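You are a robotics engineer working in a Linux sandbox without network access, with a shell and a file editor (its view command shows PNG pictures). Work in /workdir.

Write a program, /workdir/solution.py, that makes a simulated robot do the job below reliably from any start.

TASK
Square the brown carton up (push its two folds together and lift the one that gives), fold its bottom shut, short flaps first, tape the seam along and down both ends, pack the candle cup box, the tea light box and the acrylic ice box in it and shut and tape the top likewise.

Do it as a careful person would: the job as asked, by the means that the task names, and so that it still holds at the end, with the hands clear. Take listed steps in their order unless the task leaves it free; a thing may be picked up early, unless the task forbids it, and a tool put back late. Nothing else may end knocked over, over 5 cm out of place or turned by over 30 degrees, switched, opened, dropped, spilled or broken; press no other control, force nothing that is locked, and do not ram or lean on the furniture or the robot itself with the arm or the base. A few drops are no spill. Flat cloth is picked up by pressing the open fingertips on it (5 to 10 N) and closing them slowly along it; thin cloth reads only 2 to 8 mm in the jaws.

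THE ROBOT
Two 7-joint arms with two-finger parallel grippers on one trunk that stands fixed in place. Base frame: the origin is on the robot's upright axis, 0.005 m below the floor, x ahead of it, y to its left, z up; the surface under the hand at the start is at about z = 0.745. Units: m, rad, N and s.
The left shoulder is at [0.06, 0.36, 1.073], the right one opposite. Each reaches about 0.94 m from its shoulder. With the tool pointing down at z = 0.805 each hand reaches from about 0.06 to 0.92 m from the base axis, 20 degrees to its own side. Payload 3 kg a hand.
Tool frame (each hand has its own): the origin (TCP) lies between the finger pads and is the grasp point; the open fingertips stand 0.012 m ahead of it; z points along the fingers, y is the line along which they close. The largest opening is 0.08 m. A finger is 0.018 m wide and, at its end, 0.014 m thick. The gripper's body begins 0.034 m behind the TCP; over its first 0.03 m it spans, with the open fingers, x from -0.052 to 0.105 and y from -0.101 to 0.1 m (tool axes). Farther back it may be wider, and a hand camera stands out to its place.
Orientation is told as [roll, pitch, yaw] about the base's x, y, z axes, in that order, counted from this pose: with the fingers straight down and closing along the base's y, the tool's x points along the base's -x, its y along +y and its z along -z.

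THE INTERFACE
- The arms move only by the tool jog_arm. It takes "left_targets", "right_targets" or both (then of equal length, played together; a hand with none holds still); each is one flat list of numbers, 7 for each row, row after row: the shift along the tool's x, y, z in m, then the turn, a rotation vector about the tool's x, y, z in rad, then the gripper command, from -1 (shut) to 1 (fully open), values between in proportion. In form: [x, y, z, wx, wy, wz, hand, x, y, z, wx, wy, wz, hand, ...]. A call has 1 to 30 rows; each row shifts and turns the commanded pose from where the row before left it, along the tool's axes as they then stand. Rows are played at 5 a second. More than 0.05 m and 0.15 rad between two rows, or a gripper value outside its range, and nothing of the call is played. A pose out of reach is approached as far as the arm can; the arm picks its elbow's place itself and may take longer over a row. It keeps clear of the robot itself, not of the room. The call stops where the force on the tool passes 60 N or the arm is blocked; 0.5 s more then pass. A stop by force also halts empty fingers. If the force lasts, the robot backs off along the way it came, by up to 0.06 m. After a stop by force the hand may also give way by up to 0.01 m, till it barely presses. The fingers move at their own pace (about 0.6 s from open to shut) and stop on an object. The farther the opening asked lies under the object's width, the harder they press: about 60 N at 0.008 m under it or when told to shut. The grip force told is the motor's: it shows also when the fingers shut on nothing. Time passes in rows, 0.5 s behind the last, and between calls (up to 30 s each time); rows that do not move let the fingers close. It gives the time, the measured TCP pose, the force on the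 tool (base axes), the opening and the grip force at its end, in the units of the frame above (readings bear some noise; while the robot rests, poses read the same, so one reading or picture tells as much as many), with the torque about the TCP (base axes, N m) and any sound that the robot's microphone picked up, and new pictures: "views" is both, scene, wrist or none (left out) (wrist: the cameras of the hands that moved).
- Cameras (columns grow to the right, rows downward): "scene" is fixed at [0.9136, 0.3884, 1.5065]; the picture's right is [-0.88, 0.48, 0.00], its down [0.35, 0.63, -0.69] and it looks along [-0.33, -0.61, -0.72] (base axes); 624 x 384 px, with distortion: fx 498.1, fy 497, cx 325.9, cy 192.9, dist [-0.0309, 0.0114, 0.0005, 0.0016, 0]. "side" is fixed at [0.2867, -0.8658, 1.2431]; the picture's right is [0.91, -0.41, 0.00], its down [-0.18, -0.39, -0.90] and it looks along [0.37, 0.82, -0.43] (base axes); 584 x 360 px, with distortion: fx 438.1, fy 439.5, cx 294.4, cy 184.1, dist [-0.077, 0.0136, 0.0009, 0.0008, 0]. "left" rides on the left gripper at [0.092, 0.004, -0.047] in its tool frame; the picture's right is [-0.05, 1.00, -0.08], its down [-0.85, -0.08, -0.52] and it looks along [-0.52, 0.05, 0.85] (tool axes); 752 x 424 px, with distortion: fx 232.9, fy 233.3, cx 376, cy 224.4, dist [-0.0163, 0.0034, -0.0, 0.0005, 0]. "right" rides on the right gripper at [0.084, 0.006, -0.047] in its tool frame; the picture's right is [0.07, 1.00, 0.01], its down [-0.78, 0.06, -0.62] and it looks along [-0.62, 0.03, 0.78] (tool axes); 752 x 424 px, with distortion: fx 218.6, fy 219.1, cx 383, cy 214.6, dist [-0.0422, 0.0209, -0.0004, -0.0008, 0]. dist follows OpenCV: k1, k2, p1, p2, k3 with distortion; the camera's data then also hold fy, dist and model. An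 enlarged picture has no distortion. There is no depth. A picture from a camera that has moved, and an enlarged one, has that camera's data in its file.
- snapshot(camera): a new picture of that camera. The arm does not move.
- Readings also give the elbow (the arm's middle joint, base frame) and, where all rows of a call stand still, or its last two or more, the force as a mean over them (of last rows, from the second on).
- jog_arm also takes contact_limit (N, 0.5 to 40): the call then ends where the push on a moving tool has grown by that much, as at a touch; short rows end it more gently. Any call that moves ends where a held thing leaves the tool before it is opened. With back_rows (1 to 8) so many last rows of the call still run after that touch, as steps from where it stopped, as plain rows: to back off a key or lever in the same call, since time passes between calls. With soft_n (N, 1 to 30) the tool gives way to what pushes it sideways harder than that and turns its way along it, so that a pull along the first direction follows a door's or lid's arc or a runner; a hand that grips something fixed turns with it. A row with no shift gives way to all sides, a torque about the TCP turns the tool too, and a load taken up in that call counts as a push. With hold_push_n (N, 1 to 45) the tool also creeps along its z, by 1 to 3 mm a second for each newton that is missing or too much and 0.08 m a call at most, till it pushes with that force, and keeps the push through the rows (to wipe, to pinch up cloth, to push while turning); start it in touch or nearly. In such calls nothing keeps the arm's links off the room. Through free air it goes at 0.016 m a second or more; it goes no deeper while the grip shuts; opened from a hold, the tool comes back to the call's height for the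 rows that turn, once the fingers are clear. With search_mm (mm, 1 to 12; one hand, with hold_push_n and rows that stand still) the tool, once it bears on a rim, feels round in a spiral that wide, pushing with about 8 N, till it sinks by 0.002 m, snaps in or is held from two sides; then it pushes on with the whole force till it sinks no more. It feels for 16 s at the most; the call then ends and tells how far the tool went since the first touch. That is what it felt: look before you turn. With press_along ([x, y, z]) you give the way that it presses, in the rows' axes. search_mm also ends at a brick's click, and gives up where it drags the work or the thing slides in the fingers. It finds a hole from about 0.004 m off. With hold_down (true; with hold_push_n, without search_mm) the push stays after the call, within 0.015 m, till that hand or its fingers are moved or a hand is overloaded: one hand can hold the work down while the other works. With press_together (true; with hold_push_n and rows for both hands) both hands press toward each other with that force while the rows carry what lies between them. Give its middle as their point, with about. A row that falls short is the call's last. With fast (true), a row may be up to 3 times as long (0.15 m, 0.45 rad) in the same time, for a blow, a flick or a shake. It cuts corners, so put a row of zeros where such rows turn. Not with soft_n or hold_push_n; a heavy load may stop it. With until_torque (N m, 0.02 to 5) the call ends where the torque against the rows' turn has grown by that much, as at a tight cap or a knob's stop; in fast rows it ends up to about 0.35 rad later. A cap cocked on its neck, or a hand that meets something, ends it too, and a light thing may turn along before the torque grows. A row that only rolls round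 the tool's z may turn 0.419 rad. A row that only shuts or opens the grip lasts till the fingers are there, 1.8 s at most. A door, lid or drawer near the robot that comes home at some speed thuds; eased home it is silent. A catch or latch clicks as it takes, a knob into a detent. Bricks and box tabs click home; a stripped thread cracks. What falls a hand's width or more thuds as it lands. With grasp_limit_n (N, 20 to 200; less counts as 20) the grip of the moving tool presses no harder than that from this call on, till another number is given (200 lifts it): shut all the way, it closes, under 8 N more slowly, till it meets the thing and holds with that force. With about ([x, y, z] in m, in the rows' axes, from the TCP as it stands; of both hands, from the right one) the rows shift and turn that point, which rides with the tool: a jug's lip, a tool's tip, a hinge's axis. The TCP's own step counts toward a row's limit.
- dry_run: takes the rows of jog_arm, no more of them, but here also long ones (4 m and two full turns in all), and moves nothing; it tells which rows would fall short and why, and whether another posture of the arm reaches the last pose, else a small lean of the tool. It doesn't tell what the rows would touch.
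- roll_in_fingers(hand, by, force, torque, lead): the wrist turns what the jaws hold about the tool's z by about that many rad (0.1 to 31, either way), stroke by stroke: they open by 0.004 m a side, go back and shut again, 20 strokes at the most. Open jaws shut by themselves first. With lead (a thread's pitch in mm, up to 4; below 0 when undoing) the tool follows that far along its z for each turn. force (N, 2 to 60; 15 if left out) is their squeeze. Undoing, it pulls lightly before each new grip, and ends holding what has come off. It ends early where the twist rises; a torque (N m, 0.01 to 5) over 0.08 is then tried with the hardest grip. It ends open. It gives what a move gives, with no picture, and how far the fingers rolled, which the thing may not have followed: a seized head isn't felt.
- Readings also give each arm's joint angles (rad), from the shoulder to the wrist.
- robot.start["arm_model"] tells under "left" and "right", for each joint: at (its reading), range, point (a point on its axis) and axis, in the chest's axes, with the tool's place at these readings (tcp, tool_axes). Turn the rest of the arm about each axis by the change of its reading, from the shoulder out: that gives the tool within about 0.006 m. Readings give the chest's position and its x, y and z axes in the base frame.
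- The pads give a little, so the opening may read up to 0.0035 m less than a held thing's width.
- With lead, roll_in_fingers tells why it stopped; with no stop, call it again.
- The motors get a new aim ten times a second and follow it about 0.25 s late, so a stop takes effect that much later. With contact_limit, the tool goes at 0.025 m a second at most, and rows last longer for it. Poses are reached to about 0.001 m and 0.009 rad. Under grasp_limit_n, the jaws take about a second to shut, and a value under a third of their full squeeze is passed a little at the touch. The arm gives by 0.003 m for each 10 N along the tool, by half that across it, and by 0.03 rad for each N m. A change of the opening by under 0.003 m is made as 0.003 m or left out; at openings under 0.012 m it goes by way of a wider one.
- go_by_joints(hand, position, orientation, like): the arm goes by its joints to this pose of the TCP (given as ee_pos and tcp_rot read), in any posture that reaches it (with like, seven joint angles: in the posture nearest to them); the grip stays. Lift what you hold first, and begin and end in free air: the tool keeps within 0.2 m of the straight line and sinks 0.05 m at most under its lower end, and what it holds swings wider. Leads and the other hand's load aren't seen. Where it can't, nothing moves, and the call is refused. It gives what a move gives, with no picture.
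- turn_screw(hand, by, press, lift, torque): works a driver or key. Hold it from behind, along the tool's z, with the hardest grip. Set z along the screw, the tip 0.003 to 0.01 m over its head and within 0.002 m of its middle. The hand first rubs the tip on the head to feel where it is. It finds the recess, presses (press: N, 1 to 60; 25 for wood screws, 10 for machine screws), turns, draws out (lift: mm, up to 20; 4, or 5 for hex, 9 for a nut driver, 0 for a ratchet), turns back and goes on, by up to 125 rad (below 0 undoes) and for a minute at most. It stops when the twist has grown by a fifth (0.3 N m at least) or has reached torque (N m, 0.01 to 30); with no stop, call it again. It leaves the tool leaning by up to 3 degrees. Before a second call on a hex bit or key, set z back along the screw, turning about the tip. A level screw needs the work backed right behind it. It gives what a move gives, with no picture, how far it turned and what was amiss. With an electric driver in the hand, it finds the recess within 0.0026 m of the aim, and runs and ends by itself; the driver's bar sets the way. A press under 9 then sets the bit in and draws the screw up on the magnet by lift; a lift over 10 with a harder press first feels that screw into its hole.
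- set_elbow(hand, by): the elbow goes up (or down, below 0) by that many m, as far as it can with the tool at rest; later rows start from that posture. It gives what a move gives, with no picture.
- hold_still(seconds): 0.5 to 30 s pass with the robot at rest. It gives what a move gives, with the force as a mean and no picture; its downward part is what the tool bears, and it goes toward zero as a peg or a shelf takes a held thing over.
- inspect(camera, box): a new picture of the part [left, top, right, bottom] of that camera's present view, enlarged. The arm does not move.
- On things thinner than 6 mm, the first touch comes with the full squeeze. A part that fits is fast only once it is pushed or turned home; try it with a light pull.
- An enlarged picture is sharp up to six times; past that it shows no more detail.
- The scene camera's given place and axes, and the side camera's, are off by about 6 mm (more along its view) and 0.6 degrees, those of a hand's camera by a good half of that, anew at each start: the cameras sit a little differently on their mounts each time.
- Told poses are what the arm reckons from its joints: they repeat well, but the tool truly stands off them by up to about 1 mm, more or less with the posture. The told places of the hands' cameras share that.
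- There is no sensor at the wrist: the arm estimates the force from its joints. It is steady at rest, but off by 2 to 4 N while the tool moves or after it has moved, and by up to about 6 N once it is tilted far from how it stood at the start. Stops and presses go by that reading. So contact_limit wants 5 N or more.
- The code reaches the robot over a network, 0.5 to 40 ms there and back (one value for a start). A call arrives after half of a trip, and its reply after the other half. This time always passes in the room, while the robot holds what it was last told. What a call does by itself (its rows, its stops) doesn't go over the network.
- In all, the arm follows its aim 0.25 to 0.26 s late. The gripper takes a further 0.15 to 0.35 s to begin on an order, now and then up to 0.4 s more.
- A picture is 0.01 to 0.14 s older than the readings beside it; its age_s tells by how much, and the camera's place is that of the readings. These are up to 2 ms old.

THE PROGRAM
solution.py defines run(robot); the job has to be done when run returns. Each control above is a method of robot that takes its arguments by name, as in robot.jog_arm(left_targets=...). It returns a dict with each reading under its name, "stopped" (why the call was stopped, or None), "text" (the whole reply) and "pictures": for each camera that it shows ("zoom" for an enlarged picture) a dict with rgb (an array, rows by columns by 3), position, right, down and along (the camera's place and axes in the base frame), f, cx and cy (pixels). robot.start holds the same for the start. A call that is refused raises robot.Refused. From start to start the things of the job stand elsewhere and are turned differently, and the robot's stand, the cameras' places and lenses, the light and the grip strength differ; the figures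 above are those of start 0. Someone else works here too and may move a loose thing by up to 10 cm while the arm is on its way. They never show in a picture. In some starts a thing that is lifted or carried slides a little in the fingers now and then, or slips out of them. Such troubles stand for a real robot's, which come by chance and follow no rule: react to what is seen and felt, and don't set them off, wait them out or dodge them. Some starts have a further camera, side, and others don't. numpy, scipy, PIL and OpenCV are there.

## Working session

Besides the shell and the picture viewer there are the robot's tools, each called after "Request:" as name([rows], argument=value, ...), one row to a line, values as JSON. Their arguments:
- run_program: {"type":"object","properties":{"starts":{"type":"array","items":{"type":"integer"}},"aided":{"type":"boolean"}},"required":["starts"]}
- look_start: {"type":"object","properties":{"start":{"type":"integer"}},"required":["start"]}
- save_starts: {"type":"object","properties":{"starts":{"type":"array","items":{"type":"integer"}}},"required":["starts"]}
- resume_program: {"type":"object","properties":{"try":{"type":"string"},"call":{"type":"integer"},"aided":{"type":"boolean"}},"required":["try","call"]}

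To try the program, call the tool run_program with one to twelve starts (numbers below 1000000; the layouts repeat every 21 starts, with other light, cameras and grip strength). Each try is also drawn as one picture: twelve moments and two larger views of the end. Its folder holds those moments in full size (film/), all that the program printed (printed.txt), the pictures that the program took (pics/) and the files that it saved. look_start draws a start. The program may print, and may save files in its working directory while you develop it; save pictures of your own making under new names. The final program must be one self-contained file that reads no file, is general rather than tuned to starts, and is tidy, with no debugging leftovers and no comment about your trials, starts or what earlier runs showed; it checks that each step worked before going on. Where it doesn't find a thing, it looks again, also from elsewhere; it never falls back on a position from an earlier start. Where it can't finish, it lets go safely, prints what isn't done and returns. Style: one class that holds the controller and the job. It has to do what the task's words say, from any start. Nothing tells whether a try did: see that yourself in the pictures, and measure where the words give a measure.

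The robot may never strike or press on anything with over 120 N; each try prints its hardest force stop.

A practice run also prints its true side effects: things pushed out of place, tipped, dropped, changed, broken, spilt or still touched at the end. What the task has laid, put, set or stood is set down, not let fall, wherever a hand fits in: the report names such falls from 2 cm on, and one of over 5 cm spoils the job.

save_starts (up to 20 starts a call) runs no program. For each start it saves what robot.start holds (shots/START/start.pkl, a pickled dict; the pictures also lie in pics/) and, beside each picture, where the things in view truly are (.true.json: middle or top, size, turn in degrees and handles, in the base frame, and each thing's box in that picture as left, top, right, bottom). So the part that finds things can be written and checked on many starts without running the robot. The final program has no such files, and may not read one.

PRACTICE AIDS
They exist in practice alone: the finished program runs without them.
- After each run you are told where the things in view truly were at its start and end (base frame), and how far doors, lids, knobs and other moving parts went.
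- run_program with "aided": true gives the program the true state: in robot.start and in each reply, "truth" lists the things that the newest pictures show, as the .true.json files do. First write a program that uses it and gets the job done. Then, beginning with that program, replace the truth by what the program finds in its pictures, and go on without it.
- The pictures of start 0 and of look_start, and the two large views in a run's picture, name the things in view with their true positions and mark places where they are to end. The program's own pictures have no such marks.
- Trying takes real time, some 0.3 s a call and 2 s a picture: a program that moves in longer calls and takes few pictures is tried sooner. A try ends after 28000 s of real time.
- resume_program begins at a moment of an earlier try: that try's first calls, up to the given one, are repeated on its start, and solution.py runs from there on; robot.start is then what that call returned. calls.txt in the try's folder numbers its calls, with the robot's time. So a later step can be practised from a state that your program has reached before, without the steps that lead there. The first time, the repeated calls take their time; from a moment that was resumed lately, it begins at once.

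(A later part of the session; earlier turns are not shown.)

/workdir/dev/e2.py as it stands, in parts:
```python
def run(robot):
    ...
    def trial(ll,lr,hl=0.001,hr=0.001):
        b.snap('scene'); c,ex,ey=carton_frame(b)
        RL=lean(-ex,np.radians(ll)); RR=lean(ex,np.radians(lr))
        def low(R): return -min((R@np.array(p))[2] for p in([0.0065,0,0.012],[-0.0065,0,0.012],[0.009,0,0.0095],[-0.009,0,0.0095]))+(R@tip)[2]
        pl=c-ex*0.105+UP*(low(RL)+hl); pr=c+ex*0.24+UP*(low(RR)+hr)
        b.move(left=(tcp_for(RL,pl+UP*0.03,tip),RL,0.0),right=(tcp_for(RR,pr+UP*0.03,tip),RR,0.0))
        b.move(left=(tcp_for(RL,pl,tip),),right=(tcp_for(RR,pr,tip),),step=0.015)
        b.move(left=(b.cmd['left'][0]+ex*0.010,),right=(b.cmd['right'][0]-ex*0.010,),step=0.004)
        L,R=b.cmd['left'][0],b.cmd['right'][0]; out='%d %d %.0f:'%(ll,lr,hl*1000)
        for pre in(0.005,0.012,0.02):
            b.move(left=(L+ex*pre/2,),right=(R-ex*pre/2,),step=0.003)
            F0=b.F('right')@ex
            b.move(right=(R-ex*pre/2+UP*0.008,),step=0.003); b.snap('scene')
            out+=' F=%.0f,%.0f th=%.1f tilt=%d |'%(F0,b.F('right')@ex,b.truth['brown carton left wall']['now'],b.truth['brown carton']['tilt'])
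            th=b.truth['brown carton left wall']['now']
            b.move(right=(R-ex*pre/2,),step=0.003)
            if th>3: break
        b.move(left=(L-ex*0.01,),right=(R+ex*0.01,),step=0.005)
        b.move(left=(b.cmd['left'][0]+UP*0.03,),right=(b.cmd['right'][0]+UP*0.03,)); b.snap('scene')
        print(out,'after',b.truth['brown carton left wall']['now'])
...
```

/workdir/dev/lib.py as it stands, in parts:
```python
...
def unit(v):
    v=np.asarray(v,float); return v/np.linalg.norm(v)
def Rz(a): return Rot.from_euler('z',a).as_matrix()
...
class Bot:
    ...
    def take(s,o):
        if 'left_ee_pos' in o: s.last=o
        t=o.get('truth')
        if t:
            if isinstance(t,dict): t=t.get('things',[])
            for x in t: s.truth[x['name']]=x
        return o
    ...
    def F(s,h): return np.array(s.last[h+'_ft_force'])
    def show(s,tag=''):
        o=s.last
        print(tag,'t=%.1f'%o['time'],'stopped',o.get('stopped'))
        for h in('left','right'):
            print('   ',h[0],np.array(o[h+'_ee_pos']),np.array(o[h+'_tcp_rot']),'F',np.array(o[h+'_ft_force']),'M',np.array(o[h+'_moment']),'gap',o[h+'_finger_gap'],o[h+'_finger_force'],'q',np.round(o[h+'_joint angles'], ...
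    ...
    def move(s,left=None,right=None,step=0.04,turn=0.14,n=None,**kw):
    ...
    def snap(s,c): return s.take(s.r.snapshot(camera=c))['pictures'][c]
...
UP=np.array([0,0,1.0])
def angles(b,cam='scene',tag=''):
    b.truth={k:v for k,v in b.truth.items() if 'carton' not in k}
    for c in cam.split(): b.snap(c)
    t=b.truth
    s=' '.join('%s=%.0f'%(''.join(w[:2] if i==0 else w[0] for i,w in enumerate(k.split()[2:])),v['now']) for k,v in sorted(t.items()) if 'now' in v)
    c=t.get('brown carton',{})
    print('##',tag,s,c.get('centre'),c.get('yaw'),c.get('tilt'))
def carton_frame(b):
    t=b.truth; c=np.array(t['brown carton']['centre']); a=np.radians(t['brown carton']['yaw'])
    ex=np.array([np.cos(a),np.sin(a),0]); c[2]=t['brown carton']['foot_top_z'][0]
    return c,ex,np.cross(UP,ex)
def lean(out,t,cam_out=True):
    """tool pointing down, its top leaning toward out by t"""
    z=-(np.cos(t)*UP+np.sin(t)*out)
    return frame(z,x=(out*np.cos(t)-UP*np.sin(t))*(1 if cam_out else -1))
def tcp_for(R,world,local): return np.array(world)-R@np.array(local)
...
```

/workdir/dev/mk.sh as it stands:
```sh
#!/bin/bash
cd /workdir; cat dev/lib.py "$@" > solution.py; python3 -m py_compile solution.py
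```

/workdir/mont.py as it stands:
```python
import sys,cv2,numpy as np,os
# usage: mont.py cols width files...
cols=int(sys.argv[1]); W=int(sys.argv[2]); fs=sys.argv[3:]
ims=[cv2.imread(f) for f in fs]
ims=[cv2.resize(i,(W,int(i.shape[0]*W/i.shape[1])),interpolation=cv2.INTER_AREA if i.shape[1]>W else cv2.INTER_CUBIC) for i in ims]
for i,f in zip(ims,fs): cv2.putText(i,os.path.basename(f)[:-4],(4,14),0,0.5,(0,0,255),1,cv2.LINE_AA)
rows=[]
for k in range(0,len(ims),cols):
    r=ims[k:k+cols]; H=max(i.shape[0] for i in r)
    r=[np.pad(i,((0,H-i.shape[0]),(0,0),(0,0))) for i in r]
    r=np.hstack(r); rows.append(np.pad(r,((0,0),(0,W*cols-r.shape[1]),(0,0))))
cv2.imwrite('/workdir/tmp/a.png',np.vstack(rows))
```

Request:
run_program(starts=[0], aided=true)

```text
start 0: the program ran to its end; ended at 106 s after 133 calls; force stops 0; side effects: none; picture: runs/014_start0/film.png
truly, at the start (base frame, m): brown carton middle [0.578, -0.151, 0.747], turned -114.0 degrees; candle cup box middle [0.765, 0.006, 0.766], turned -137.0 degrees; brown carton inside top [0.537, -0.133, 0.816], turned -114.0 degrees; tea light box middle [0.529, 0.085, 0.764], turned 107.0 degrees; acrylic ice box middle [0.431, 0.057, 0.765], turned -87.0 degrees; brown carton back top flap middle [0.601, -0.309, 0.755], turned to 0.0 degrees (shut 90.0, open 0.0); brown carton right top flap middle [0.587, -0.333, 0.749], turned to -0.0 degrees (shut 90.0, open 0.0); brown carton back wall middle [0.523, -0.275, 0.755], turned to 178.0 degrees (shut 90.0, open 0.0); brown carton right wall middle [0.512, -0.3, 0.749], turned to 2.0 degrees (shut 90.0, open 0.0); red tape gun middle [0.661, -0.464, 0.774], turned 61.0 degrees; brown carton front top flap middle [0.655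, -0.185, 0.747], turned to 0.0 degrees (shut 90.0, open 0.0); brown carton left top flap middle [0.663, -0.158, 0.753], turned to 0.0 degrees (shut 90.0, open 0.0); brown carton back bottom flap middle [0.445, -0.241, 0.755], turned to 0.0 degrees (shut 90.0, open 0.0); brown carton left wall middle [0.589, -0.126, 0.753], turned to 2.0 degrees (shut 90.0, open 0.0); brown carton right bottom flap middle [0.438, -0.267, 0.749], turned to -0.0 degrees (shut 90.0, open 0.0); brown carton front bottom flap middle [0.5, -0.117, 0.747], turned to 0.0 degrees (shut 90.0, open 0.0)
truly, at the end (base frame, m): brown carton middle [0.578, -0.147, 0.747], turned -114.0 degrees; candle cup box middle [0.765, 0.006, 0.766], turned -137.0 degrees; brown carton inside top [0.537, -0.129, 0.816], turned -114.0 degrees; tea light box middle [0.529, 0.085, 0.764], turned 107.0 degrees; acrylic ice box middle [0.431, 0.057, 0.765], turned -87.0 degrees; brown carton left wall middle [0.589, -0.122, 0.753], turned to 2.0 degrees (shut 90.0, open 0.0); brown carton right wall middle [0.512, -0.296, 0.749], turned to 2.0 degrees (shut 90.0, open 0.0); brown carton back wall middle [0.524, -0.27, 0.755], turned to 178.0 degrees (shut 90.0, open 0.0); brown carton left top flap middle [0.663, -0.154, 0.753], turned to 0.0 degrees (shut 90.0, open 0.0); brown carton left bottom flap middle [0.515, -0.089, 0.753], turned to 0.0 degrees (shut 90.0, open 0.0); brown carton right bottom flap middle [0.438, -0.263, 0.749], turned to -0.0 degrees (shut 90.0, open 0.0); brown carton right top flap middle [0.587, -0.328, 0.749], turned to -0.0 degrees (shut 90.0, open 0.0); brown carton front top flap middle [0.656, -0.181, 0.747], turned to 0.1 degrees (shut 90.0, open 0.0); brown carton front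 bottom flap middle [0.5, -0.113, 0.747], turned to 0.0 degrees (shut 90.0, open 0.0); brown carton back bottom flap middle [0.446, -0.236, 0.755], turned to 0.0 degrees (shut 90.0, open 0.0); brown carton back top flap middle [0.602, -0.305, 0.755], turned to 0.0 degrees (shut 90.0, open 0.0)
truly, parts that move: brown carton back top flap turns from 90 (shut) to 0 (open) degrees: 0 at the start, 0 to 0 on the way, 0 at the end; brown carton right top flap turns from 90 (shut) to 0 (open) degrees: -0 at the start, -0 to -0 on the way, -0 at the end; brown carton back wall turns from 90 (shut) to 0 (open) degrees: 178 at the start, 174.8 to 178 on the way, 178 at the end; brown carton right wall turns from 90 (shut) to 0 (open) degrees: 2 at the start, 2 to 5.2 on the way, 2 at the end; brown carton front top flap turns from 90 (shut) to 0 (open) degrees: 0 at the start, 0 to 0.1 on the way, 0.1 at the end; brown carton left top flap turns from 90 (shut) to 0 (open) degrees: 0 at the start, 0 to 0 on the way, 0 at the end; brown carton back bottom flap turns from 90 (shut) to 0 (open) degrees: 0 at the start, 0 to 0 on the way, 0 at the end; brown carton left wall turns from 90 (shut) to 0 (open) degrees: 2 at the start, 2 to 5.2 on the way, 2 at the end
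10 10 1: F=4,4 th=2.0 tilt=1 | F=11,12 th=2.0 tilt=1 | F=20,20 th=2.0 tilt=1 | after 2.0
0 0 1: F=5,5 th=2.0 tilt=1 | F=13,12 th=2.0 tilt=1 | F=21,19 th=2.0 tilt=1 | after 2.0
-10 0 1: F=5,3 th=2.0 tilt=1 | F=12,11 th=2.0 tilt=1 | F=20,19 th=2.0 tilt=1 | after 2.0
0 -10 1: F=5,5 th=2.0 tilt=1 | F=13,11 th=2.0 tilt=1 | F=21,20 th=2.0 tilt=1 | after 2.0
-10 -10 1: F=6,7 th=2.0 tilt=1 | F=14,12 th=2.0 tilt=1 | F=22,20 th=2.0 tilt=1 | after 2.0
0 20 1: F=4,4 th=2.0 tilt=1 | F=11,11 th=2.0 tilt=1 | F=19,18 th=5.2 tilt=0 | after 2.0
-10 20 1: F=4,3 th=2.0 tilt=1 | F=12,11 th=2.0 tilt=1 | F=21,18 th=5.2 tilt=0 | after 2.0
```

```bash
cd /workdir && sed -i 's/for a in\[.*\]: trial/for a in[(20,20),(35,35),(0,30),(0,40),(-20,30),(-20,40),(20,-20),(35,-20),(20,40)]: trial/; s/for pre in(0.005,0.012,0.02)/for pre in(0.003,0.007,0.012,0.02)/' dev/e2.py && dev/mk.sh dev/e2.py
```

```text
(no output)
```

Request:
run_program(starts=[0], aided=true)

```text
start 0: the program ran to its end; ended at 164 s after 203 calls; force stops 3, the hardest at 83 N; side effects: none; picture: runs/015_start0/film.png
truly, at the start (base frame, m): brown carton middle [0.578, -0.151, 0.747], turned -114.0 degrees; candle cup box middle [0.765, 0.006, 0.766], turned -137.0 degrees; brown carton inside top [0.537, -0.133, 0.816], turned -114.0 degrees; tea light box middle [0.529, 0.085, 0.764], turned 107.0 degrees; acrylic ice box middle [0.431, 0.057, 0.765], turned -87.0 degrees; brown carton back top flap middle [0.601, -0.309, 0.755], turned to 0.0 degrees (shut 90.0, open 0.0); brown carton right top flap middle [0.587, -0.333, 0.749], turned to -0.0 degrees (shut 90.0, open 0.0); brown carton back wall middle [0.523, -0.275, 0.755], turned to 178.0 degrees (shut 90.0, open 0.0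); brown carton right wall middle [0.512, -0.3, 0.749], turned to 2.0 degrees (shut 90.0, open 0.0); red tape gun middle [0.661, -0.464, 0.774], turned 61.0 degrees; brown carton front top flap middle [0.655, -0.185, 0.747], turned to 0.0 degrees (shut 90.0, open 0.0); brown carton left top flap middle [0.663, -0.158, 0.753], turned to 0.0 degrees (shut 90.0, open 0.0); brown carton back bottom flap middle [0.445, -0.241, 0.755], turned to 0.0 degrees (shut 90.0, open 0.0); brown carton left wall middle [0.589, -0.126, 0.753], turned to 2.0 degrees (shut 90.0, open 0.0); brown carton right bottom flap middle [0.438, -0.267, 0.749], turned to -0.0 degrees (shut 90.0, open 0.0); brown carton front bottom flap middle [0.5, -0.117, 0.747], turned to 0.0 degrees (shut 90.0, open 0.0)
truly, at the end (base frame, m): brown carton middle [0.562, -0.184, 0.747], turned -114.0 degrees; candle cup box middle [0.765, 0.006, 0.766], turned -137.0 degrees; brown carton inside top [0.522, -0.166, 0.816], turned -114.0 degrees; tea light box middle [0.529, 0.085, 0.764], turned 107.0 degrees; acrylic ice box middle [0.431, 0.057, 0.765], turned -87.0 degrees; brown carton left wall middle [0.574, -0.159, 0.753], turned to 2.0 degrees (shut 90.0, open 0.0); brown carton right wall middle [0.496, -0.333, 0.749], turned to 2.0 degrees (shut 90.0, open 0.0); brown carton back wall middle [0.508, -0.308, 0.755], turned to 178.0 degrees (shut 90.0, open 0.0); brown carton left bottom flap middle [0.5, -0.126, 0.753], turned to 0.0 degrees (shut 90.0, open 0.0); brown carton left top flap middle [0.648, -0.192, 0.753], turned to 0.0 degrees (shut 90.0, open 0.0); brown carton right bottom flap middle [0.422, -0.3, 0.749], turned to 0.1 degrees (shut 90.0, open 0.0); brown carton right top flap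 middle [0.571, -0.366, 0.749], turned to 0.0 degrees (shut 90.0, open 0.0); brown carton front bottom flap middle [0.485, -0.15, 0.747], turned to 0.0 degrees (shut 90.0, open 0.0); brown carton back bottom flap middle [0.43, -0.273, 0.755], turned to 0.0 degrees (shut 90.0, open 0.0); brown carton back top flap middle [0.585, -0.342, 0.755], turned to 0.0 degrees (shut 90.0, open 0.0); brown carton front top flap middle [0.64, -0.219, 0.747], turned to 0.0 degrees (shut 90.0, open 0.0)
truly, parts that move: brown carton back top flap turns from 90 (shut) to 0 (open) degrees: 0 at the start, 0 to 0 on the way, 0 at the end; brown carton right top flap turns from 90 (shut) to 0 (open) degrees: -0 at the start, -0 to -0 on the way, 0 at the end; brown carton back wall turns from 90 (shut) to 0 (open) degrees: 178 at the start, 175.1 to 178 on the way, 178 at the end; brown carton right wall turns from 90 (shut) to 0 (open) degrees: 2 at the start, 2 to 4.9 on the way, 2 at the end; brown carton front top flap turns from 90 (shut) to 0 (open) degrees: 0 at the start, 0 to 0 on the way, 0 at the end; brown carton left top flap turns from 90 (shut) to 0 (open) degrees: 0 at the start, 0 to 0 on the way, 0 at the end; brown carton back bottom flap turns from 90 (shut) to 0 (open) degrees: 0 at the start, 0 to 0 on the way, 0 at the end; brown carton left wall turns from 90 (shut) to 0 (open) degrees: 2 at the start, 2 to 4.9 on the way, 2 at the end
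20 20 1: F=3,3 th=2.0 tilt=1 | F=7,7 th=2.0 tilt=1 | F=12,12 th=4.9 tilt=1 | after 2.0
35 35 1: F=0,-0 th=2.0 tilt=0 | F=3,-0 th=2.0 tilt=0 | F=4,-1 th=2.0 tilt=0 | F=8,5 th=2.0 tilt=0 | after 2.0
0 30 1: F=2,-1 th=2.0 tilt=0 | F=2,-1 th=2.0 tilt=0 | F=4,-0 th=2.0 tilt=1 | F=8,-0 th=2.0 tilt=2 | after 2.0
STOP stopped in row 3 (right hand): the force on the tool passed its limit at 60 N (the reading
0 40 1: F=-2,-2 th=2.0 tilt=0 | F=-1,-2 th=2.0 tilt=0 | F=-2,-2 th=2.0 tilt=0 | F=-1,-1 th=2.0 tilt=0 | after 2.0
-20 30 1: F=4,-2 th=2.0 tilt=0 | F=3,-1 th=2.0 tilt=0 | F=5,-1 th=2.0 tilt=1 | F=7,2 th=2.0 tilt=1 | after 2.0
STOP stopped in row 3 (right hand): the force on the tool passed its limit at 83 N (the reading
-20 40 1: F=-1,-1 th=2.0 tilt=0 | F=-1,-1 th=2.0 tilt=0 | F=-1,-2 th=2.0 tilt=0 | F=-0,-2 th=2.0 tilt=0 | after 2.0
20 -20 1: F=10,9 th=2.0 tilt=1 | F=15,12 th=2.0 tilt=1 | F=19,15 th=2.0 tilt=1 | F=23,19 th=2.0 tilt=1 | after 2.0
35 -20 1: F=3,2 th=2.0 tilt=0 | F=6,5 th=2.0 tilt=1 | F=11,10 th=2.0 tilt=1 | F=20,17 th=2.0 tilt=1 | after 2.0
STOP stopped in row 3 (right hand): the force on the tool passed its limit at 64 N (the reading
20 40 1: F=-1,-2 th=2.0 tilt=0 | F=-1,-2 th=2.0 tilt=0 | F=-2,-2 th=2.0 tilt=0 | F=-2,-2 th=2.0 tilt=0 | after 2.0
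```

```bash
cd /workdir && cat > dev/e4.py <<'EOF'
A_,B_=0.19,0.135
def diag(th): return np.sqrt(A_**2+B_**2+2*A_*B_*np.cos(th))
def run(robot):
    b=Bot(robot)
    tip=np.array([-0.009,0,0.0095])
    c,ex,ey=carton_frame(b)
    RL=lean(-ex,np.radians(22)); RR=lean(ex,np.radians(22))
    def low(R): return -min((R@np.array(p))[2] for p in([0.0065,0,0.012],[-0.0065,0,0.012],[0.009,0,0.0095],[-0.009,0,0.0095]))+(R@tip)[2]
    h0=low(RL)+0.001
    pl=c-ex*0.105+UP*h0; pr=c+ex*0.24+UP*h0
    b.move(left=(tcp_for(RL,pl+UP*0.03,tip),RL,0.0),right=(tcp_for(RR,pr+UP*0.03,tip),RR,0.0))
    b.move(left=(tcp_for(RL,pl,tip),),right=(tcp_for(RR,pr,tip),),step=0.015)
    mid=(pl+pr)/2
    def at(d,h,tilt=0.0):
        u=ex*np.cos(tilt)+UP*np.sin(tilt)
        return (tcp_for(RL,mid+UP*h-u*d/2,tip),RL,0.0),(tcp_for(RR,mid+UP*h+u*d/2,tip),RR,0.0)
    def go(d,h,tilt=0.0,step=0.01):
        l,r=at(d,h,tilt); b.move(left=l,right=r,step=step)
        b.move(left=l,n=3)
        angles(b,tag='d=%.3f h=%.3f F=%.1f Fz=%.1f %.1f'%(d,h,(b.F('left')-b.F('right'))@ex/-2,b.F('left')[2],b.F('right')[2]))
    go(0.325,0); go(0.308,0,step=0.003); go(0.308,0.012,step=0.003)
    for th in(40,60,75,90,105,120,130,115,100,90):
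        t=np.radians(th); d=diag(t); go(d,A_*B_*np.sin(min(t,np.pi/2))/diag(min(t,np.pi/2))+0.03)
        if th==130: b.snap('side')
    b.snap('side')
EOF
dev/mk.sh dev/e4.py
```

```text
(no output)
```

Request:
run_program(starts=[0], aided=true)

```text
start 0: the program ran to its end; ended at 33 s after 43 calls; force stops 0; side effects: none; picture: runs/016_start0/film.png
truly, at the start (base frame, m): brown carton middle [0.578, -0.151, 0.747], turned -114.0 degrees; candle cup box middle [0.765, 0.006, 0.766], turned -137.0 degrees; brown carton inside top [0.537, -0.133, 0.816], turned -114.0 degrees; tea light box middle [0.529, 0.085, 0.764], turned 107.0 degrees; acrylic ice box middle [0.431, 0.057, 0.765], turned -87.0 degrees; brown carton back top flap middle [0.601, -0.309, 0.755], turned to 0.0 degrees (shut 90.0, open 0.0); brown carton right top flap middle [0.587, -0.333, 0.749], turned to -0.0 degrees (shut 90.0, open 0.0); brown carton back wall middle [0.523, -0.275, 0.755], turned to 178.0 degrees (shut 90.0, open 0.0); brown carton right wall middle [0.512, -0.3, 0.749], turned to 2.0 degrees (shut 90.0, open 0.0); red tape gun middle [0.661, -0.464, 0.774], turned 61.0 degrees; brown carton front top flap middle [0.655, -0.185, 0.747], turned to 0.0 degrees (shut 90.0, open 0.0); brown carton left top flap middle [0.663, -0.158, 0.753], turned to 0.0 degrees (shut 90.0, open 0.0); brown carton back bottom flap middle [0.445, -0.241, 0.755], turned to 0.0 degrees (shut 90.0, open 0.0); brown carton left wall middle [0.589, -0.126, 0.753], turned to 2.0 degrees (shut 90.0, open 0.0); brown carton right bottom flap middle [0.438, -0.267, 0.749], turned to -0.0 degrees (shut 90.0, open 0.0); brown carton front bottom flap middle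 [0.5, -0.117, 0.747], turned to 0.0 degrees (shut 90.0, open 0.0)
truly, at the end (base frame, m): brown carton middle [0.582, -0.143, 0.747], turned -114.0 degrees; candle cup box middle [0.765, 0.006, 0.766], turned -137.0 degrees; brown carton inside top [0.541, -0.125, 0.816], turned -114.0 degrees; tea light box middle [0.529, 0.085, 0.764], turned 107.0 degrees; acrylic ice box middle [0.431, 0.057, 0.765], turned -87.0 degrees; brown carton left wall middle [0.593, -0.118, 0.753], turned to 2.0 degrees (shut 90.0, open 0.0); brown carton right wall middle [0.516, -0.291, 0.749], turned to 2.0 degrees (shut 90.0, open 0.0); brown carton back wall middle [0.527, -0.266, 0.755], turned to 178.0 degrees (shut 90.0, open 0.0); brown carton left top flap middle [0.667, -0.151, 0.753], turned to 0.0 degrees (shut 90.0, open 0.0); brown carton left bottom flap middle [0.519, -0.085, 0.753], turned to 0.0 degrees (shut 90.0, open 0.0); brown carton right bottom flap middle [0.442, -0.258, 0.749], turned to -0.0 degrees (shut 90.0, open 0.0); brown carton right top flap middle [0.59, -0.324, 0.749], turned to -0.0 degrees (shut 90.0, open 0.0); brown carton back bottom flap middle [0.449, -0.231, 0.755], turned to 0.0 degrees (shut 90.0, open 0.0); brown carton back top flap middle [0.605, -0.301, 0.755], turned to 0.0 degrees (shut 90.0, open 0.0); brown carton front top flap middle [0.66, -0.177, 0.747], turned to 0.0 degrees (shut 90.0, open 0.0); brown carton front bottom flap middle [0.504, -0.108, 0.747], turned to 0.0 degrees (shut 90.0, open 0.0)
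truly, parts that move: brown carton back top flap turns from 90 (shut) to 0 (open) degrees: 0 at the start, 0 to 0 on the way, 0 at the end; brown carton right top flap turns from 90 (shut) to 0 (open) degrees: -0 at the start, -0 to -0 on the way, -0 at the end; brown carton back wall turns from 90 (shut) to 0 (open) degrees: 178 at the start, 178 to 178 on the way, 178 at the end; brown carton right wall turns from 90 (shut) to 0 (open) degrees: 2 at the start, 2 to 2 on the way, 2 at the end; brown carton front top flap turns from 90 (shut) to 0 (open) degrees: 0 at the start, 0 to 0 on the way, 0 at the end; brown carton left top flap turns from 90 (shut) to 0 (open) degrees: 0 at the start, 0 to 0 on the way, 0 at the end; brown carton back bottom flap turns from 90 (shut) to 0 (open) degrees: 0 at the start, 0 to 0 on the way, 0 at the end; brown carton left wall turns from 90 (shut) to 0 (open) degrees: 2 at the start, 2 to 2 on the way, 2 at the end
## d=0.325 h=0.000 F=1.2 Fz=3.9 0.4 babf=0 batf=0 baw=178 frbf=0 frtf=0 lebf=0 letf=0 lew=2 ribf=-0 ritf=-0 riw=2 [0.578, -0.15, 0.747] -114.0 0
## d=0.308 h=0.000 F=13.8 Fz=6.4 1.6 babf=0 batf=0 baw=178 frbf=0 frtf=0 lebf=0 letf=0 lew=2 ribf=-0 ritf=-0 riw=2 [0.58, -0.149, 0.747] -114.0 0
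## d=0.308 h=0.012 F=-0.4 Fz=0.1 0.3 babf=0 batf=0 baw=178 frbf=0 frtf=0 lebf=0 letf=0 lew=2 ribf=-0 ritf=-0 riw=2 [0.582, -0.143, 0.747] -114.0 0
## d=0.306 h=0.084 F=-0.3 Fz=1.2 0.7 babf=0 batf=0 baw=178 frbf=0 frtf=0 lebf=0 letf=0 lew=2 ribf=-0 ritf=-0 riw=2 [0.582, -0.143, 0.747] -114.0 0
## d=0.283 h=0.109 F=-0.0 Fz=0.6 1.0 babf=0 batf=0 baw=178 frbf=0 frtf=0 lebf=0 letf=0 lew=2 ribf=-0 ritf=-0 riw=2 [0.582, -0.143, 0.747] -114.0 0
## d=0.260 h=0.125 F=-0.0 Fz=-0.2 1.5 babf=0 batf=0 baw=178 frbf=0 frtf=0 lebf=0 letf=0 lew=2 ribf=-0 ritf=-0 riw=2 [0.582, -0.143, 0.747] -114.0 0
## d=0.233 h=0.140 F=0.5 Fz=-1.3 0.5 babf=0 batf=0 baw=178 frbf=0 frtf=0 lebf=0 letf=0 lew=2 ribf=-0 ritf=-0 riw=2 [0.582, -0.143, 0.747] -114.0 0
## d=0.203 h=0.140 F=0.5 Fz=0.1 2.1 babf=0 batf=0 baw=178 frbf=0 frtf=0 lebf=0 letf=0 lew=2 ribf=-0 ritf=-0 riw=2 [0.582, -0.143, 0.747] -114.0 0
## d=0.169 h=0.140 F=0.3 Fz=0.8 1.3 babf=0 batf=0 baw=178 frbf=0 frtf=0 lebf=0 letf=0 lew=2 ribf=-0 ritf=-0 riw=2 [0.582, -0.143, 0.747] -114.0 0
## d=0.146 h=0.140 F=0.8 Fz=1.8 1.1 babf=0 batf=0 baw=178 frbf=0 frtf=0 lebf=0 letf=0 lew=2 ribf=-0 ritf=-0 riw=2 [0.582, -0.143, 0.747] -114.0 0
## d=0.181 h=0.140 F=0.4 Fz=0.2 1.1 babf=0 batf=0 baw=178 frbf=0 frtf=0 lebf=0 letf=0 lew=2 ribf=-0 ritf=-0 riw=2 [0.582, -0.143, 0.747] -114.0 0
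## d=0.213 h=0.140 F=-0.5 Fz=1.2 1.7 babf=0 batf=0 baw=178 frbf=0 frtf=0 lebf=0 letf=0 lew=2 ribf=-0 ritf=-0 riw=2 [0.582, -0.143, 0.747] -114.0 0
## d=0.233 h=0.140 F=-1.2 Fz=0.4 1.6 babf=0 batf=0 baw=178 frbf=0 frtf=0 lebf=0 letf=0 lew=2 ribf=-0 ritf=-0 riw=2 [0.582, -0.143, 0.747] -114.0 0
```

```bash
cd /workdir && cat > dev/e4.py <<'EOF'
A_,B_=0.19,0.135
def run(robot):
    b=Bot(robot)
    tip=np.array([-0.009,0,0.0095]); r=np.radians
    c,ex,ey=carton_frame(b)
    RL=lean(-ex,r(20)); RR=lean(ex,r(20))
    h0=0.0087
    pl=c-ex*0.105+UP*h0; pr=c+ex*0.24+UP*h0
    b.move(left=(tcp_for(RL,pl+UP*0.03,tip),RL,0.0),right=(tcp_for(RR,pr+UP*0.03,tip),RR,0.0))
    b.move(left=(tcp_for(RL,pl,tip),),right=(tcp_for(RR,pr,tip),),step=0.015)
    A=c-ex*0.095+UP*0.0035; H=c+ex*0.095+UP*0.0035
    def go(th,pre,ll,lr,hl,step=0.008):
        t=r(th); RL=lean(-ex,r(ll)); RR=lean(ex,r(lr))
        w=ex*np.cos(t)+UP*np.sin(t)
        pl=A+UP*(hl-0.0035)+ex*(pre/2+(max(0,(hl-0.0035)/np.tan(t)-0.0035/np.sin(t)) if 50<th<=90 else ((hl-0.0035)/np.tan(t)-0.0035 if th>90 else 0)))
        C=H+w*B_; u=unit(C-A)
        pr=C+UP*0.0005-u*pre/2
        l=(tcp_for(RL,pl,tip),RL,0.0)
        b.move(left=l,right=(tcp_for(RR,pr,tip),RR,0.0),step=step,turn=0.05)
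        b.move(left=l,n=3)
        FL,FR=b.F('left'),b.F('right')
        angles(b,tag='%d L %.1f %.1f R %.1f %.1f'%(th,FL@ex,FL[2],FR@ex,FR[2]))
    go(2,0,20,20,h0); go(2,0.018,20,20,h0,0.003); go(6,0.018,20,20,h0,0.003); go(15,0.012,20,20,h0)
    go(30,0.007,20,25,h0); go(45,0.005,20,30,h0); go(60,0.004,22,40,h0); go(72,0.004,35,45,0.022); go(82,0.004,45,50,0.04); go(90,0.004,52,55,0.055)
    b.snap('side')
    for th in(80,70,60,50,40,30):
        go(th,0.0,52 if th>60 else 25,55 if th>60 else 30,0.055 if th>60 else h0)
    b.move(left=(b.cmd['left'][0]-ex*0.03+UP*0.03,),right=(b.cmd['right'][0]+ex*0.05+UP*0.03,)); angles(b)
EOF
dev/mk.sh dev/e4.py
```

```text
(no output)
```

Request:
run_program(starts=[0], aided=true)

```text
start 0: the program ran to its end; ended at 46 s after 53 calls; force stops 1, the hardest at 69 N; side effects: none; picture: runs/017_start0/film.png
truly, at the start (base frame, m): brown carton middle [0.578, -0.151, 0.747], turned -114.0 degrees; candle cup box middle [0.765, 0.006, 0.766], turned -137.0 degrees; brown carton inside top [0.537, -0.133, 0.816], turned -114.0 degrees; tea light box middle [0.529, 0.085, 0.764], turned 107.0 degrees; acrylic ice box middle [0.431, 0.057, 0.765], turned -87.0 degrees; brown carton back top flap middle [0.601, -0.309, 0.755], turned to 0.0 degrees (shut 90.0, open 0.0); brown carton right top flap middle [0.587, -0.333, 0.749], turned to -0.0 degrees (shut 90.0, open 0.0); brown carton back wall middle [0.523, -0.275, 0.755], turned to 178.0 degrees (shut 90.0, open 0.0); brown carton right wall middle [0.512, -0.3, 0.749], turned to 2.0 degrees (shut 90.0, open 0.0); red tape gun middle [0.661, -0.464, 0.774], turned 61.0 degrees; brown carton front top flap middle [0.655, -0.185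, 0.747], turned to 0.0 degrees (shut 90.0, open 0.0); brown carton left top flap middle [0.663, -0.158, 0.753], turned to 0.0 degrees (shut 90.0, open 0.0); brown carton back bottom flap middle [0.445, -0.241, 0.755], turned to 0.0 degrees (shut 90.0, open 0.0); brown carton left wall middle [0.589, -0.126, 0.753], turned to 2.0 degrees (shut 90.0, open 0.0); brown carton right bottom flap middle [0.438, -0.267, 0.749], turned to -0.0 degrees (shut 90.0, open 0.0); brown carton front bottom flap middle [0.5, -0.117, 0.747], turned to 0.0 degrees (shut 90.0, open 0.0)
truly, at the end (base frame, m): brown carton middle [0.602, -0.107, 0.747], turned -113.0 degrees; candle cup box middle [0.765, 0.006, 0.766], turned -137.0 degrees; brown carton inside top [0.561, -0.089, 0.816], turned -113.0 degrees; tea light box middle [0.529, 0.087, 0.764], turned 107.0 degrees; acrylic ice box middle [0.431, 0.057, 0.765], turned -87.0 degrees; brown carton left wall middle [0.612, -0.081, 0.753], turned to 2.0 degrees (shut 90.0, open 0.0); brown carton left bottom flap middle [0.538, -0.05, 0.753], turned to 0.1 degrees (shut 90.0, open 0.0); brown carton left top flap middle [0.687, -0.113, 0.753], turned to 0.1 degrees (shut 90.0, open 0.0); brown carton front bottom flap middle [0.523, -0.074, 0.747], turned to 0.0 degrees (shut 90.0, open 0.0); brown carton front top flap middle [0.68, -0.14, 0.747], turned to 0.0 degrees (shut 90.0, open 0.0); brown carton right wall middle [0.539, -0.257, 0.749], turned to 2.0 degrees (shut 90.0, open 0.0); brown carton right bottom flap middle [0.464, -0.225, 0.749], turned to 0.2 degrees (shut 90.0, open 0.0); brown carton right top flap middle [0.613, -0.288, 0.749], turned to 0.1 degrees (shut 90.0, open 0.0); brown carton back wall middle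 [0.549, -0.231, 0.755], turned to 178.0 degrees (shut 90.0, open 0.0); red tape gun middle [0.661, -0.464, 0.774], turned 61.0 degrees; brown carton back bottom flap middle [0.471, -0.198, 0.755], turned to 0.3 degrees (shut 90.0, open 0.0)
truly, parts that move: brown carton back top flap turns from 90 (shut) to 0 (open) degrees: 0 at the start, 0 to 0.3 on the way, 0.3 at the end; brown carton right top flap turns from 90 (shut) to 0 (open) degrees: -0 at the start, -0 to 0.1 on the way, 0.1 at the end; brown carton back wall turns from 90 (shut) to 0 (open) degrees: 178 at the start, 177.9 to 178 on the way, 178 at the end; brown carton right wall turns from 90 (shut) to 0 (open) degrees: 2 at the start, 2 to 2.1 on the way, 2 at the end; brown carton front top flap turns from 90 (shut) to 0 (open) degrees: 0 at the start, 0 to 0 on the way, 0 at the end; brown carton left top flap turns from 90 (shut) to 0 (open) degrees: 0 at the start, 0 to 0.1 on the way, 0.1 at the end; brown carton back bottom flap turns from 90 (shut) to 0 (open) degrees: 0 at the start, 0 to 0.3 on the way, 0.3 at the end; brown carton left wall turns from 90 (shut) to 0 (open) degrees: 2 at the start, 2 to 2.1 on the way, 2 at the end
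## 2 L 0.1 -0.3 R 0.2 0.6 babf=0 batf=0 baw=178 frbf=0 frtf=0 lebf=0 letf=0 lew=2 ribf=-0 ritf=-0 riw=2 [0.578, -0.151, 0.747] -114.0 0
## 2 L -11.4 5.0 R 12.8 1.3 babf=0 batf=0 baw=178 frbf=0 frtf=0 lebf=0 letf=0 lew=2 ribf=-0 ritf=-0 riw=2 [0.581, -0.148, 0.747] -114.0 0
## 6 L -10.5 5.4 R 11.5 0.1 babf=0 batf=0 baw=178 frbf=0 frtf=0 lebf=0 letf=0 lew=2 ribf=-0 ritf=-0 riw=2 [0.581, -0.147, 0.749] -114.0 1
## 15 L -7.8 6.9 R 7.1 -0.1 babf=0 batf=0 baw=178 frbf=0 frtf=0 lebf=0 letf=0 lew=2 ribf=-0 ritf=-0 riw=2 [0.581, -0.146, 0.755] -114.0 5
## 30 L -10.4 7.0 R 11.8 2.2 babf=0 batf=0 baw=178 frbf=0 frtf=0 lebf=0 letf=0 lew=2 ribf=-0 ritf=-0 riw=2 [0.584, -0.141, 0.765] -114.0 11
## 45 L -17.6 8.4 R 20.1 6.7 babf=0 batf=0 baw=178 frbf=0 frtf=0 lebf=0 letf=0 lew=2 ribf=-0 ritf=-0 riw=2 [0.589, -0.132, 0.773] -114.0 16
OFF left 0.020301838673829908
## 60 L -52.8 25.1 R 41.5 15.4 babf=0 batf=0 baw=178 frbf=0 frtf=0 lebf=0 letf=0 lew=2 ribf=-0 ritf=-0 riw=2 [0.595, -0.121, 0.781] -114.0 21
STOP stopped in row 4 (right hand): the force on the tool passed its limit at 69 N (the reading
## 72 L -0.8 0.9 R -0.9 1.7 babf=0 batf=0 baw=178 frbf=0 frtf=0 lebf=0 letf=0 lew=2 ribf=0 ritf=0 riw=2 [0.596, -0.12, 0.747] -113.0 0
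## 82 L 0.0 1.0 R -0.6 0.9 babf=0 batf=0 baw=178 frbf=0 frtf=0 lebf=0 letf=0 lew=2 ribf=0 ritf=0 riw=2 [0.596, -0.12, 0.747] -113.0 0
## 90 L -0.9 0.2 R -1.2 0.5 babf=0 batf=0 baw=178 frbf=0 frtf=0 lebf=0 letf=0 lew=2 ribf=0 ritf=0 riw=2 [0.596, -0.12, 0.747] -113.0 0
## 80 L -0.9 -0.3 R -1.8 0.6 babf=0 batf=0 baw=178 frbf=0 frtf=0 lebf=0 letf=0 lew=2 ribf=0 ritf=0 riw=2 [0.596, -0.12, 0.747] -113.0 0
## 70 L 0.1 0.7 R -0.9 0.7 babf=0 batf=0 baw=178 frbf=0 frtf=0 lebf=0 letf=0 lew=2 ribf=0 ritf=0 riw=2 [0.596, -0.12, 0.747] -113.0 0
## 60 L 3.6 18.8 R -2.3 1.0 babf=0 batf=0 baw=178 frbf=0 frtf=0 lebf=0 letf=0 lew=2 ribf=0 ritf=0 riw=2 [0.599, -0.117, 0.747] -113.0 0
## 50 L 3.3 18.6 R -1.0 0.8 babf=0 batf=0 baw=178 frbf=0 frtf=0 lebf=0 letf=0 lew=2 ribf=0 ritf=0 riw=2 [0.599, -0.117, 0.747] -113.0 0
## 40 L 3.1 18.7 R -1.0 1.6 babf=0 batf=0 baw=178 frbf=0 frtf=0 lebf=0 letf=0 lew=2 ribf=0 ritf=0 riw=2 [0.6, -0.117, 0.747] -113.0 0
## 30 L 2.9 18.5 R -0.7 1.6 babf=0 batf=0 baw=178 frbf=0 frtf=0 lebf=0 letf=0 lew=2 ribf=0 ritf=0 riw=2 [0.6, -0.117, 0.747] -113.0 0
##  babf=0 baw=178 frbf=0 frtf=0 lebf=0 letf=0 lew=2 ribf=0 ritf=0 riw=2 [0.602, -0.107, 0.747] -113.0 0
```

```bash
cd /workdir && cat > dev/e4.py <<'EOF'
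A_,B_=0.19,0.135
def run(robot):
    b=Bot(robot)
    tip=np.array([-0.009,0,0.0095]); r=np.radians
    c,ex,ey=carton_frame(b)
    def edge(l): return 0.0155*np.sin(r(l))+0.0025*np.cos(r(l))+0.0004
    RL=lean(-ex,r(10)); RR=lean(ex,r(20))
    pl=c-ex*0.105+UP*edge(10); pr=c+ex*0.24+UP*0.0082
    b.move(left=(tcp_for(RL,pl+UP*0.03,tip),RL,0.0),right=(tcp_for(RR,pr+UP*0.03,tip),RR,0.0))
    b.move(left=(tcp_for(RL,pl,tip),),right=(tcp_for(RR,pr,tip),),step=0.015)
    A=c-ex*0.095+UP*0.0035; H=c+ex*0.095+UP*0.0035
    def go(th,pre,ll,lr,hl=None,step=0.008):
        hl=hl or edge(ll)
        t=r(th); RL=lean(-ex,r(ll)); RR=lean(ex,r(lr))
        w=ex*np.cos(t)+UP*np.sin(t)
        pl=A+UP*(hl-0.0035)+ex*(pre/2+((hl-0.0035)/np.tan(t)-0.0035/np.sin(t) if th>50 else 0))
        C=H+w*B_; u=unit(C-A)
        pr=C-u*pre/2
        l=(tcp_for(RL,pl,tip),RL,0.0)
        b.move(left=l,right=(tcp_for(RR,pr,tip),RR,0.0),step=step,turn=0.05)
        b.move(left=l,n=3)
        FL,FR=b.F('left'),b.F('right')
        angles(b,tag='%d L %.1f %.1f R %.1f %.1f'%(th,FL@ex,FL[2],FR@ex,FR[2]))
        return b.truth['brown carton left wall']['now']
    go(2,0,10,20); go(2,0.018,10,20,step=0.003); go(6,0.018,10,20,step=0.003)
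    if go(15,0.012,10,20)<5: return
    go(30,0.007,10,20); go(45,0.005,12,25); go(60,0.004,25,35); go(72,0.004,35,45,0.022); go(82,0.004,45,50,0.04); go(90,0.004,52,55,0.055)
    b.snap('side')
    for th in(80,70,60,50,40,30):
        go(th,0.0,52 if th>60 else 25,55 if th>60 else 30,0.055 if th>60 else None)
    b.move(left=(b.cmd['left'][0]-ex*0.03+UP*0.03,),right=(b.cmd['right'][0]+ex*0.05+UP*0.03,)); angles(b)
EOF
python3 - <<'EOF'
s=open('/workdir/dev/lib.py').read()
s=s.replace("""for k,v in sorted(t.items()) if 'now' in v)""","""for k,v in sorted(t.items()) if 'now' in v and (abs(v['now'])>0.7 or 'wall' in k) and k not in('brown carton back wall',) and not (k=='brown carton right wall' and 'brown carton left wall' in t))""")
open('/workdir/dev/lib.py','w').write(s)
EOF
dev/mk.sh dev/e4.py
```

```text
(no output)
```

Request:
run_program(starts=[0], aided=true)

```text
start 0: the program ran to its end; ended at 45 s after 53 calls; force stops 0; side effects: none; picture: runs/018_start0/film.png
truly, at the start (base frame, m): brown carton middle [0.578, -0.151, 0.747], turned -114.0 degrees; candle cup box middle [0.765, 0.006, 0.766], turned -137.0 degrees; brown carton inside top [0.537, -0.133, 0.816], turned -114.0 degrees; tea light box middle [0.529, 0.085, 0.764], turned 107.0 degrees; acrylic ice box middle [0.431, 0.057, 0.765], turned -87.0 degrees; brown carton back top flap middle [0.601, -0.309, 0.755], turned to 0.0 degrees (shut 90.0, open 0.0); brown carton right top flap middle [0.587, -0.333, 0.749], turned to -0.0 degrees (shut 90.0, open 0.0); brown carton back wall middle [0.523, -0.275, 0.755], turned to 178.0 degrees (shut 90.0, open 0.0); brown carton right wall middle [0.512, -0.3, 0.749], turned to 2.0 degrees (shut 90.0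, open 0.0); red tape gun middle [0.661, -0.464, 0.774], turned 61.0 degrees; brown carton front top flap middle [0.655, -0.185, 0.747], turned to 0.0 degrees (shut 90.0, open 0.0); brown carton left top flap middle [0.663, -0.158, 0.753], turned to 0.0 degrees (shut 90.0, open 0.0); brown carton back bottom flap middle [0.445, -0.241, 0.755], turned to 0.0 degrees (shut 90.0, open 0.0); brown carton left wall middle [0.589, -0.126, 0.753], turned to 2.0 degrees (shut 90.0, open 0.0); brown carton right bottom flap middle [0.438, -0.267, 0.749], turned to -0.0 degrees (shut 90.0, open 0.0); brown carton front bottom flap middle [0.5, -0.117, 0.747], turned to 0.0 degrees (shut 90.0, open 0.0)
truly, at the end (base frame, m): brown carton middle [0.579, -0.142, 0.747], turned -114.0 degrees; candle cup box middle [0.765, 0.006, 0.766], turned -137.0 degrees; brown carton inside top [0.538, -0.124, 0.816], turned -114.0 degrees; tea light box middle [0.529, 0.085, 0.764], turned 107.0 degrees; acrylic ice box middle [0.431, 0.057, 0.765], turned -87.0 degrees; brown carton left wall middle [0.594, -0.109, 0.782], turned to 27.5 degrees (shut 90.0, open 0.0); brown carton left top flap middle [0.668, -0.142, 0.782], turned to 0.0 degrees (shut 90.0, open 0.0); brown carton left bottom flap middle [0.519, -0.076, 0.782], turned to 0.0 degrees (shut 90.0, open 0.0); brown carton right wall middle [0.516, -0.285, 0.778], turned to 27.5 degrees (shut 90.0, open 0.0); brown carton front top flap middle [0.657, -0.176, 0.747], turned to 0.0 degrees (shut 90.0, open 0.0); brown carton front bottom flap middle [0.501, -0.108, 0.747], turned to 0.5 degrees (shut 90.0, open 0.0); brown carton right top flap middle [0.591, -0.317, 0.778], turned to -0.0 degrees (shut 90.0, open 0.0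); brown carton back wall middle [0.531, -0.252, 0.813], turned to 152.5 degrees (shut 90.0, open 0.0); brown carton right bottom flap middle [0.442, -0.252, 0.778], turned to -0.0 degrees (shut 90.0, open 0.0); brown carton back top flap middle [0.609, -0.286, 0.813], turned to 0.1 degrees (shut 90.0, open 0.0); brown carton back bottom flap middle [0.453, -0.217, 0.813], turned to 0.1 degrees (shut 90.0, open 0.0)
truly, parts that move: brown carton back top flap turns from 90 (shut) to 0 (open) degrees: 0 at the start, 0 to 0.1 on the way, 0.1 at the end; brown carton right top flap turns from 90 (shut) to 0 (open) degrees: -0 at the start, -0 to -0 on the way, -0 at the end; brown carton back wall turns from 90 (shut) to 0 (open) degrees: 178 at the start, 85.6 to 178 on the way, 152.5 at the end; brown carton right wall turns from 90 (shut) to 0 (open) degrees: 2 at the start, 2 to 94.4 on the way, 27.5 at the end; brown carton front top flap turns from 90 (shut) to 0 (open) degrees: 0 at the start, 0 to 0 on the way, 0 at the end; brown carton left top flap turns from 90 (shut) to 0 (open) degrees: 0 at the start, 0 to 0 on the way, 0 at the end; brown carton back bottom flap turns from 90 (shut) to 0 (open) degrees: 0 at the start, 0 to 0.1 on the way, 0.1 at the end; brown carton left wall turns from 90 (shut) to 0 (open) degrees: 2 at the start, 2 to 94.4 on the way, 27.5 at the end
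## 2 L -0.0 1.3 R -0.1 0.3 lew=2 [0.578, -0.151, 0.747] -114.0 0
## 2 L -17.5 1.7 R 17.4 1.2 lew=2 [0.579, -0.149, 0.747] -114.0 0
## 6 L -17.8 1.5 R 17.0 0.9 lew=5 [0.579, -0.149, 0.747] -114.0 0
## 15 L -13.8 1.7 R 12.0 1.1 lew=14 [0.579, -0.149, 0.747] -114.0 0
## 30 L -8.6 1.3 R 5.5 2.0 lew=29 [0.578, -0.149, 0.747] -114.0 0
## 45 L -8.1 0.8 R 7.2 5.2 lew=45 [0.578, -0.15, 0.747] -114.0 0
## 60 L -6.3 0.3 R 4.9 5.7 lew=61 [0.579, -0.149, 0.749] -114.0 2
## 72 L -8.5 -1.1 R 5.7 12.4 lew=78 [0.578, -0.151, 0.756] -114.0 6
## 82 L -3.9 -0.1 R 2.8 15.1 lew=94 [0.577, -0.153, 0.765] -114.0 11
## 90 L -0.3 1.1 R -0.9 1.4 lew=59 [0.58, -0.14, 0.781] -114.0 21
## 80 L -0.2 1.8 R -2.2 1.5 lew=56 [0.58, -0.141, 0.77] -114.0 14
## 70 L -0.9 0.6 R -2.6 1.4 lew=54 [0.578, -0.145, 0.762] -114.0 9
## 60 L -0.9 17.2 R -0.7 1.0 lew=40 [0.58, -0.143, 0.764] -114.0 10
## 50 L -0.4 15.0 R -0.4 1.3 lew=40 [0.579, -0.144, 0.755] -114.0 5
## 40 L 1.6 10.4 R -1.3 1.4 lew=26 [0.579, -0.145, 0.747] -114.0 0
## 30 L 1.5 10.5 R -0.8 1.4 lew=26 [0.579, -0.144, 0.747] -114.0 0
##  lew=28 [0.579, -0.142, 0.747] -114.0 0
```

```bash
cd /workdir && cut -c1-110 runs/018_start0/calls.txt | sed -n 20,36p; ls runs/018_start0/pics | tr '\n' ' '
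```

```text
20 18.9 s snapshot
21 20.6 s jog_arm
22 21.7 s jog_arm
23 21.7 s snapshot
24 23.1 s jog_arm
25 24.2 s jog_arm
26 24.2 s snapshot
27 25.5 s jog_arm
28 26.6 s jog_arm
29 26.6 s snapshot
30 27.7 s jog_arm
31 28.8 s jog_arm
32 28.8 s snapshot
33 28.8 s snapshot
34 30.1 s jog_arm
35 31.2 s jog_arm
36 31.2 s snapshot
000_left.json 000_left.png 000_right.json 000_right.png 000_scene.json 000_scene.png 000_side.json 000_side.png 006_scene.json 006_scene.png 009_scene.json 009_scene.png 012_scene.json 012_scene.png 015_scene.json 015_scene.png 018_scene.json 018_scene.png 021_scene.json 021_scene.png 024_scene.json 024_scene.png 027_scene.json 027_scene.png 030_scene.json 030_scene.png 033_scene.json 033_scene.png 034_side.json 034_side.png 037_scene.json 037_scene.png 040_scene.json 040_scene.png 043_scene.json 043_scene.png 046_scene.json 046_scene.png 049_scene.json 049_scene.png 052_scene.json 052_scene.png 054_scene.json 054_scene.png 
```

```bash
cd /workdir && python3 mont.py 2 600 runs/018_start0/pics/030_scene.png runs/018_start0/pics/034_side.png && cat > dev/e5.py <<'EOF'
def run(robot):
    b=Bot(robot)
    ex=Rz(np.radians(-114))@[1,0,0]
    angles(b); b.show()
    for i in range(3):
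        b.take(robot.hold_still(seconds=20)); FL,FR=b.F('left'),b.F('right')
        angles(b,tag='L %.1f %.1f R %.1f %.1f'%(FL@ex,FL[2],FR@ex,FR[2]))
    b.move(left=(b.cmd['left'][0]-ex*0.05+UP*0.03,),right=(b.cmd['right'][0]+ex*0.05+UP*0.06,),step=0.01); angles(b)
    b.move(right=(b.cmd['right'][0]+ex*0.15+UP*0.02,)); angles(b)
    b.take(robot.hold_still(seconds=20)); angles(b)
EOF
dev/mk.sh dev/e5.py
```

```text
(no output)
```

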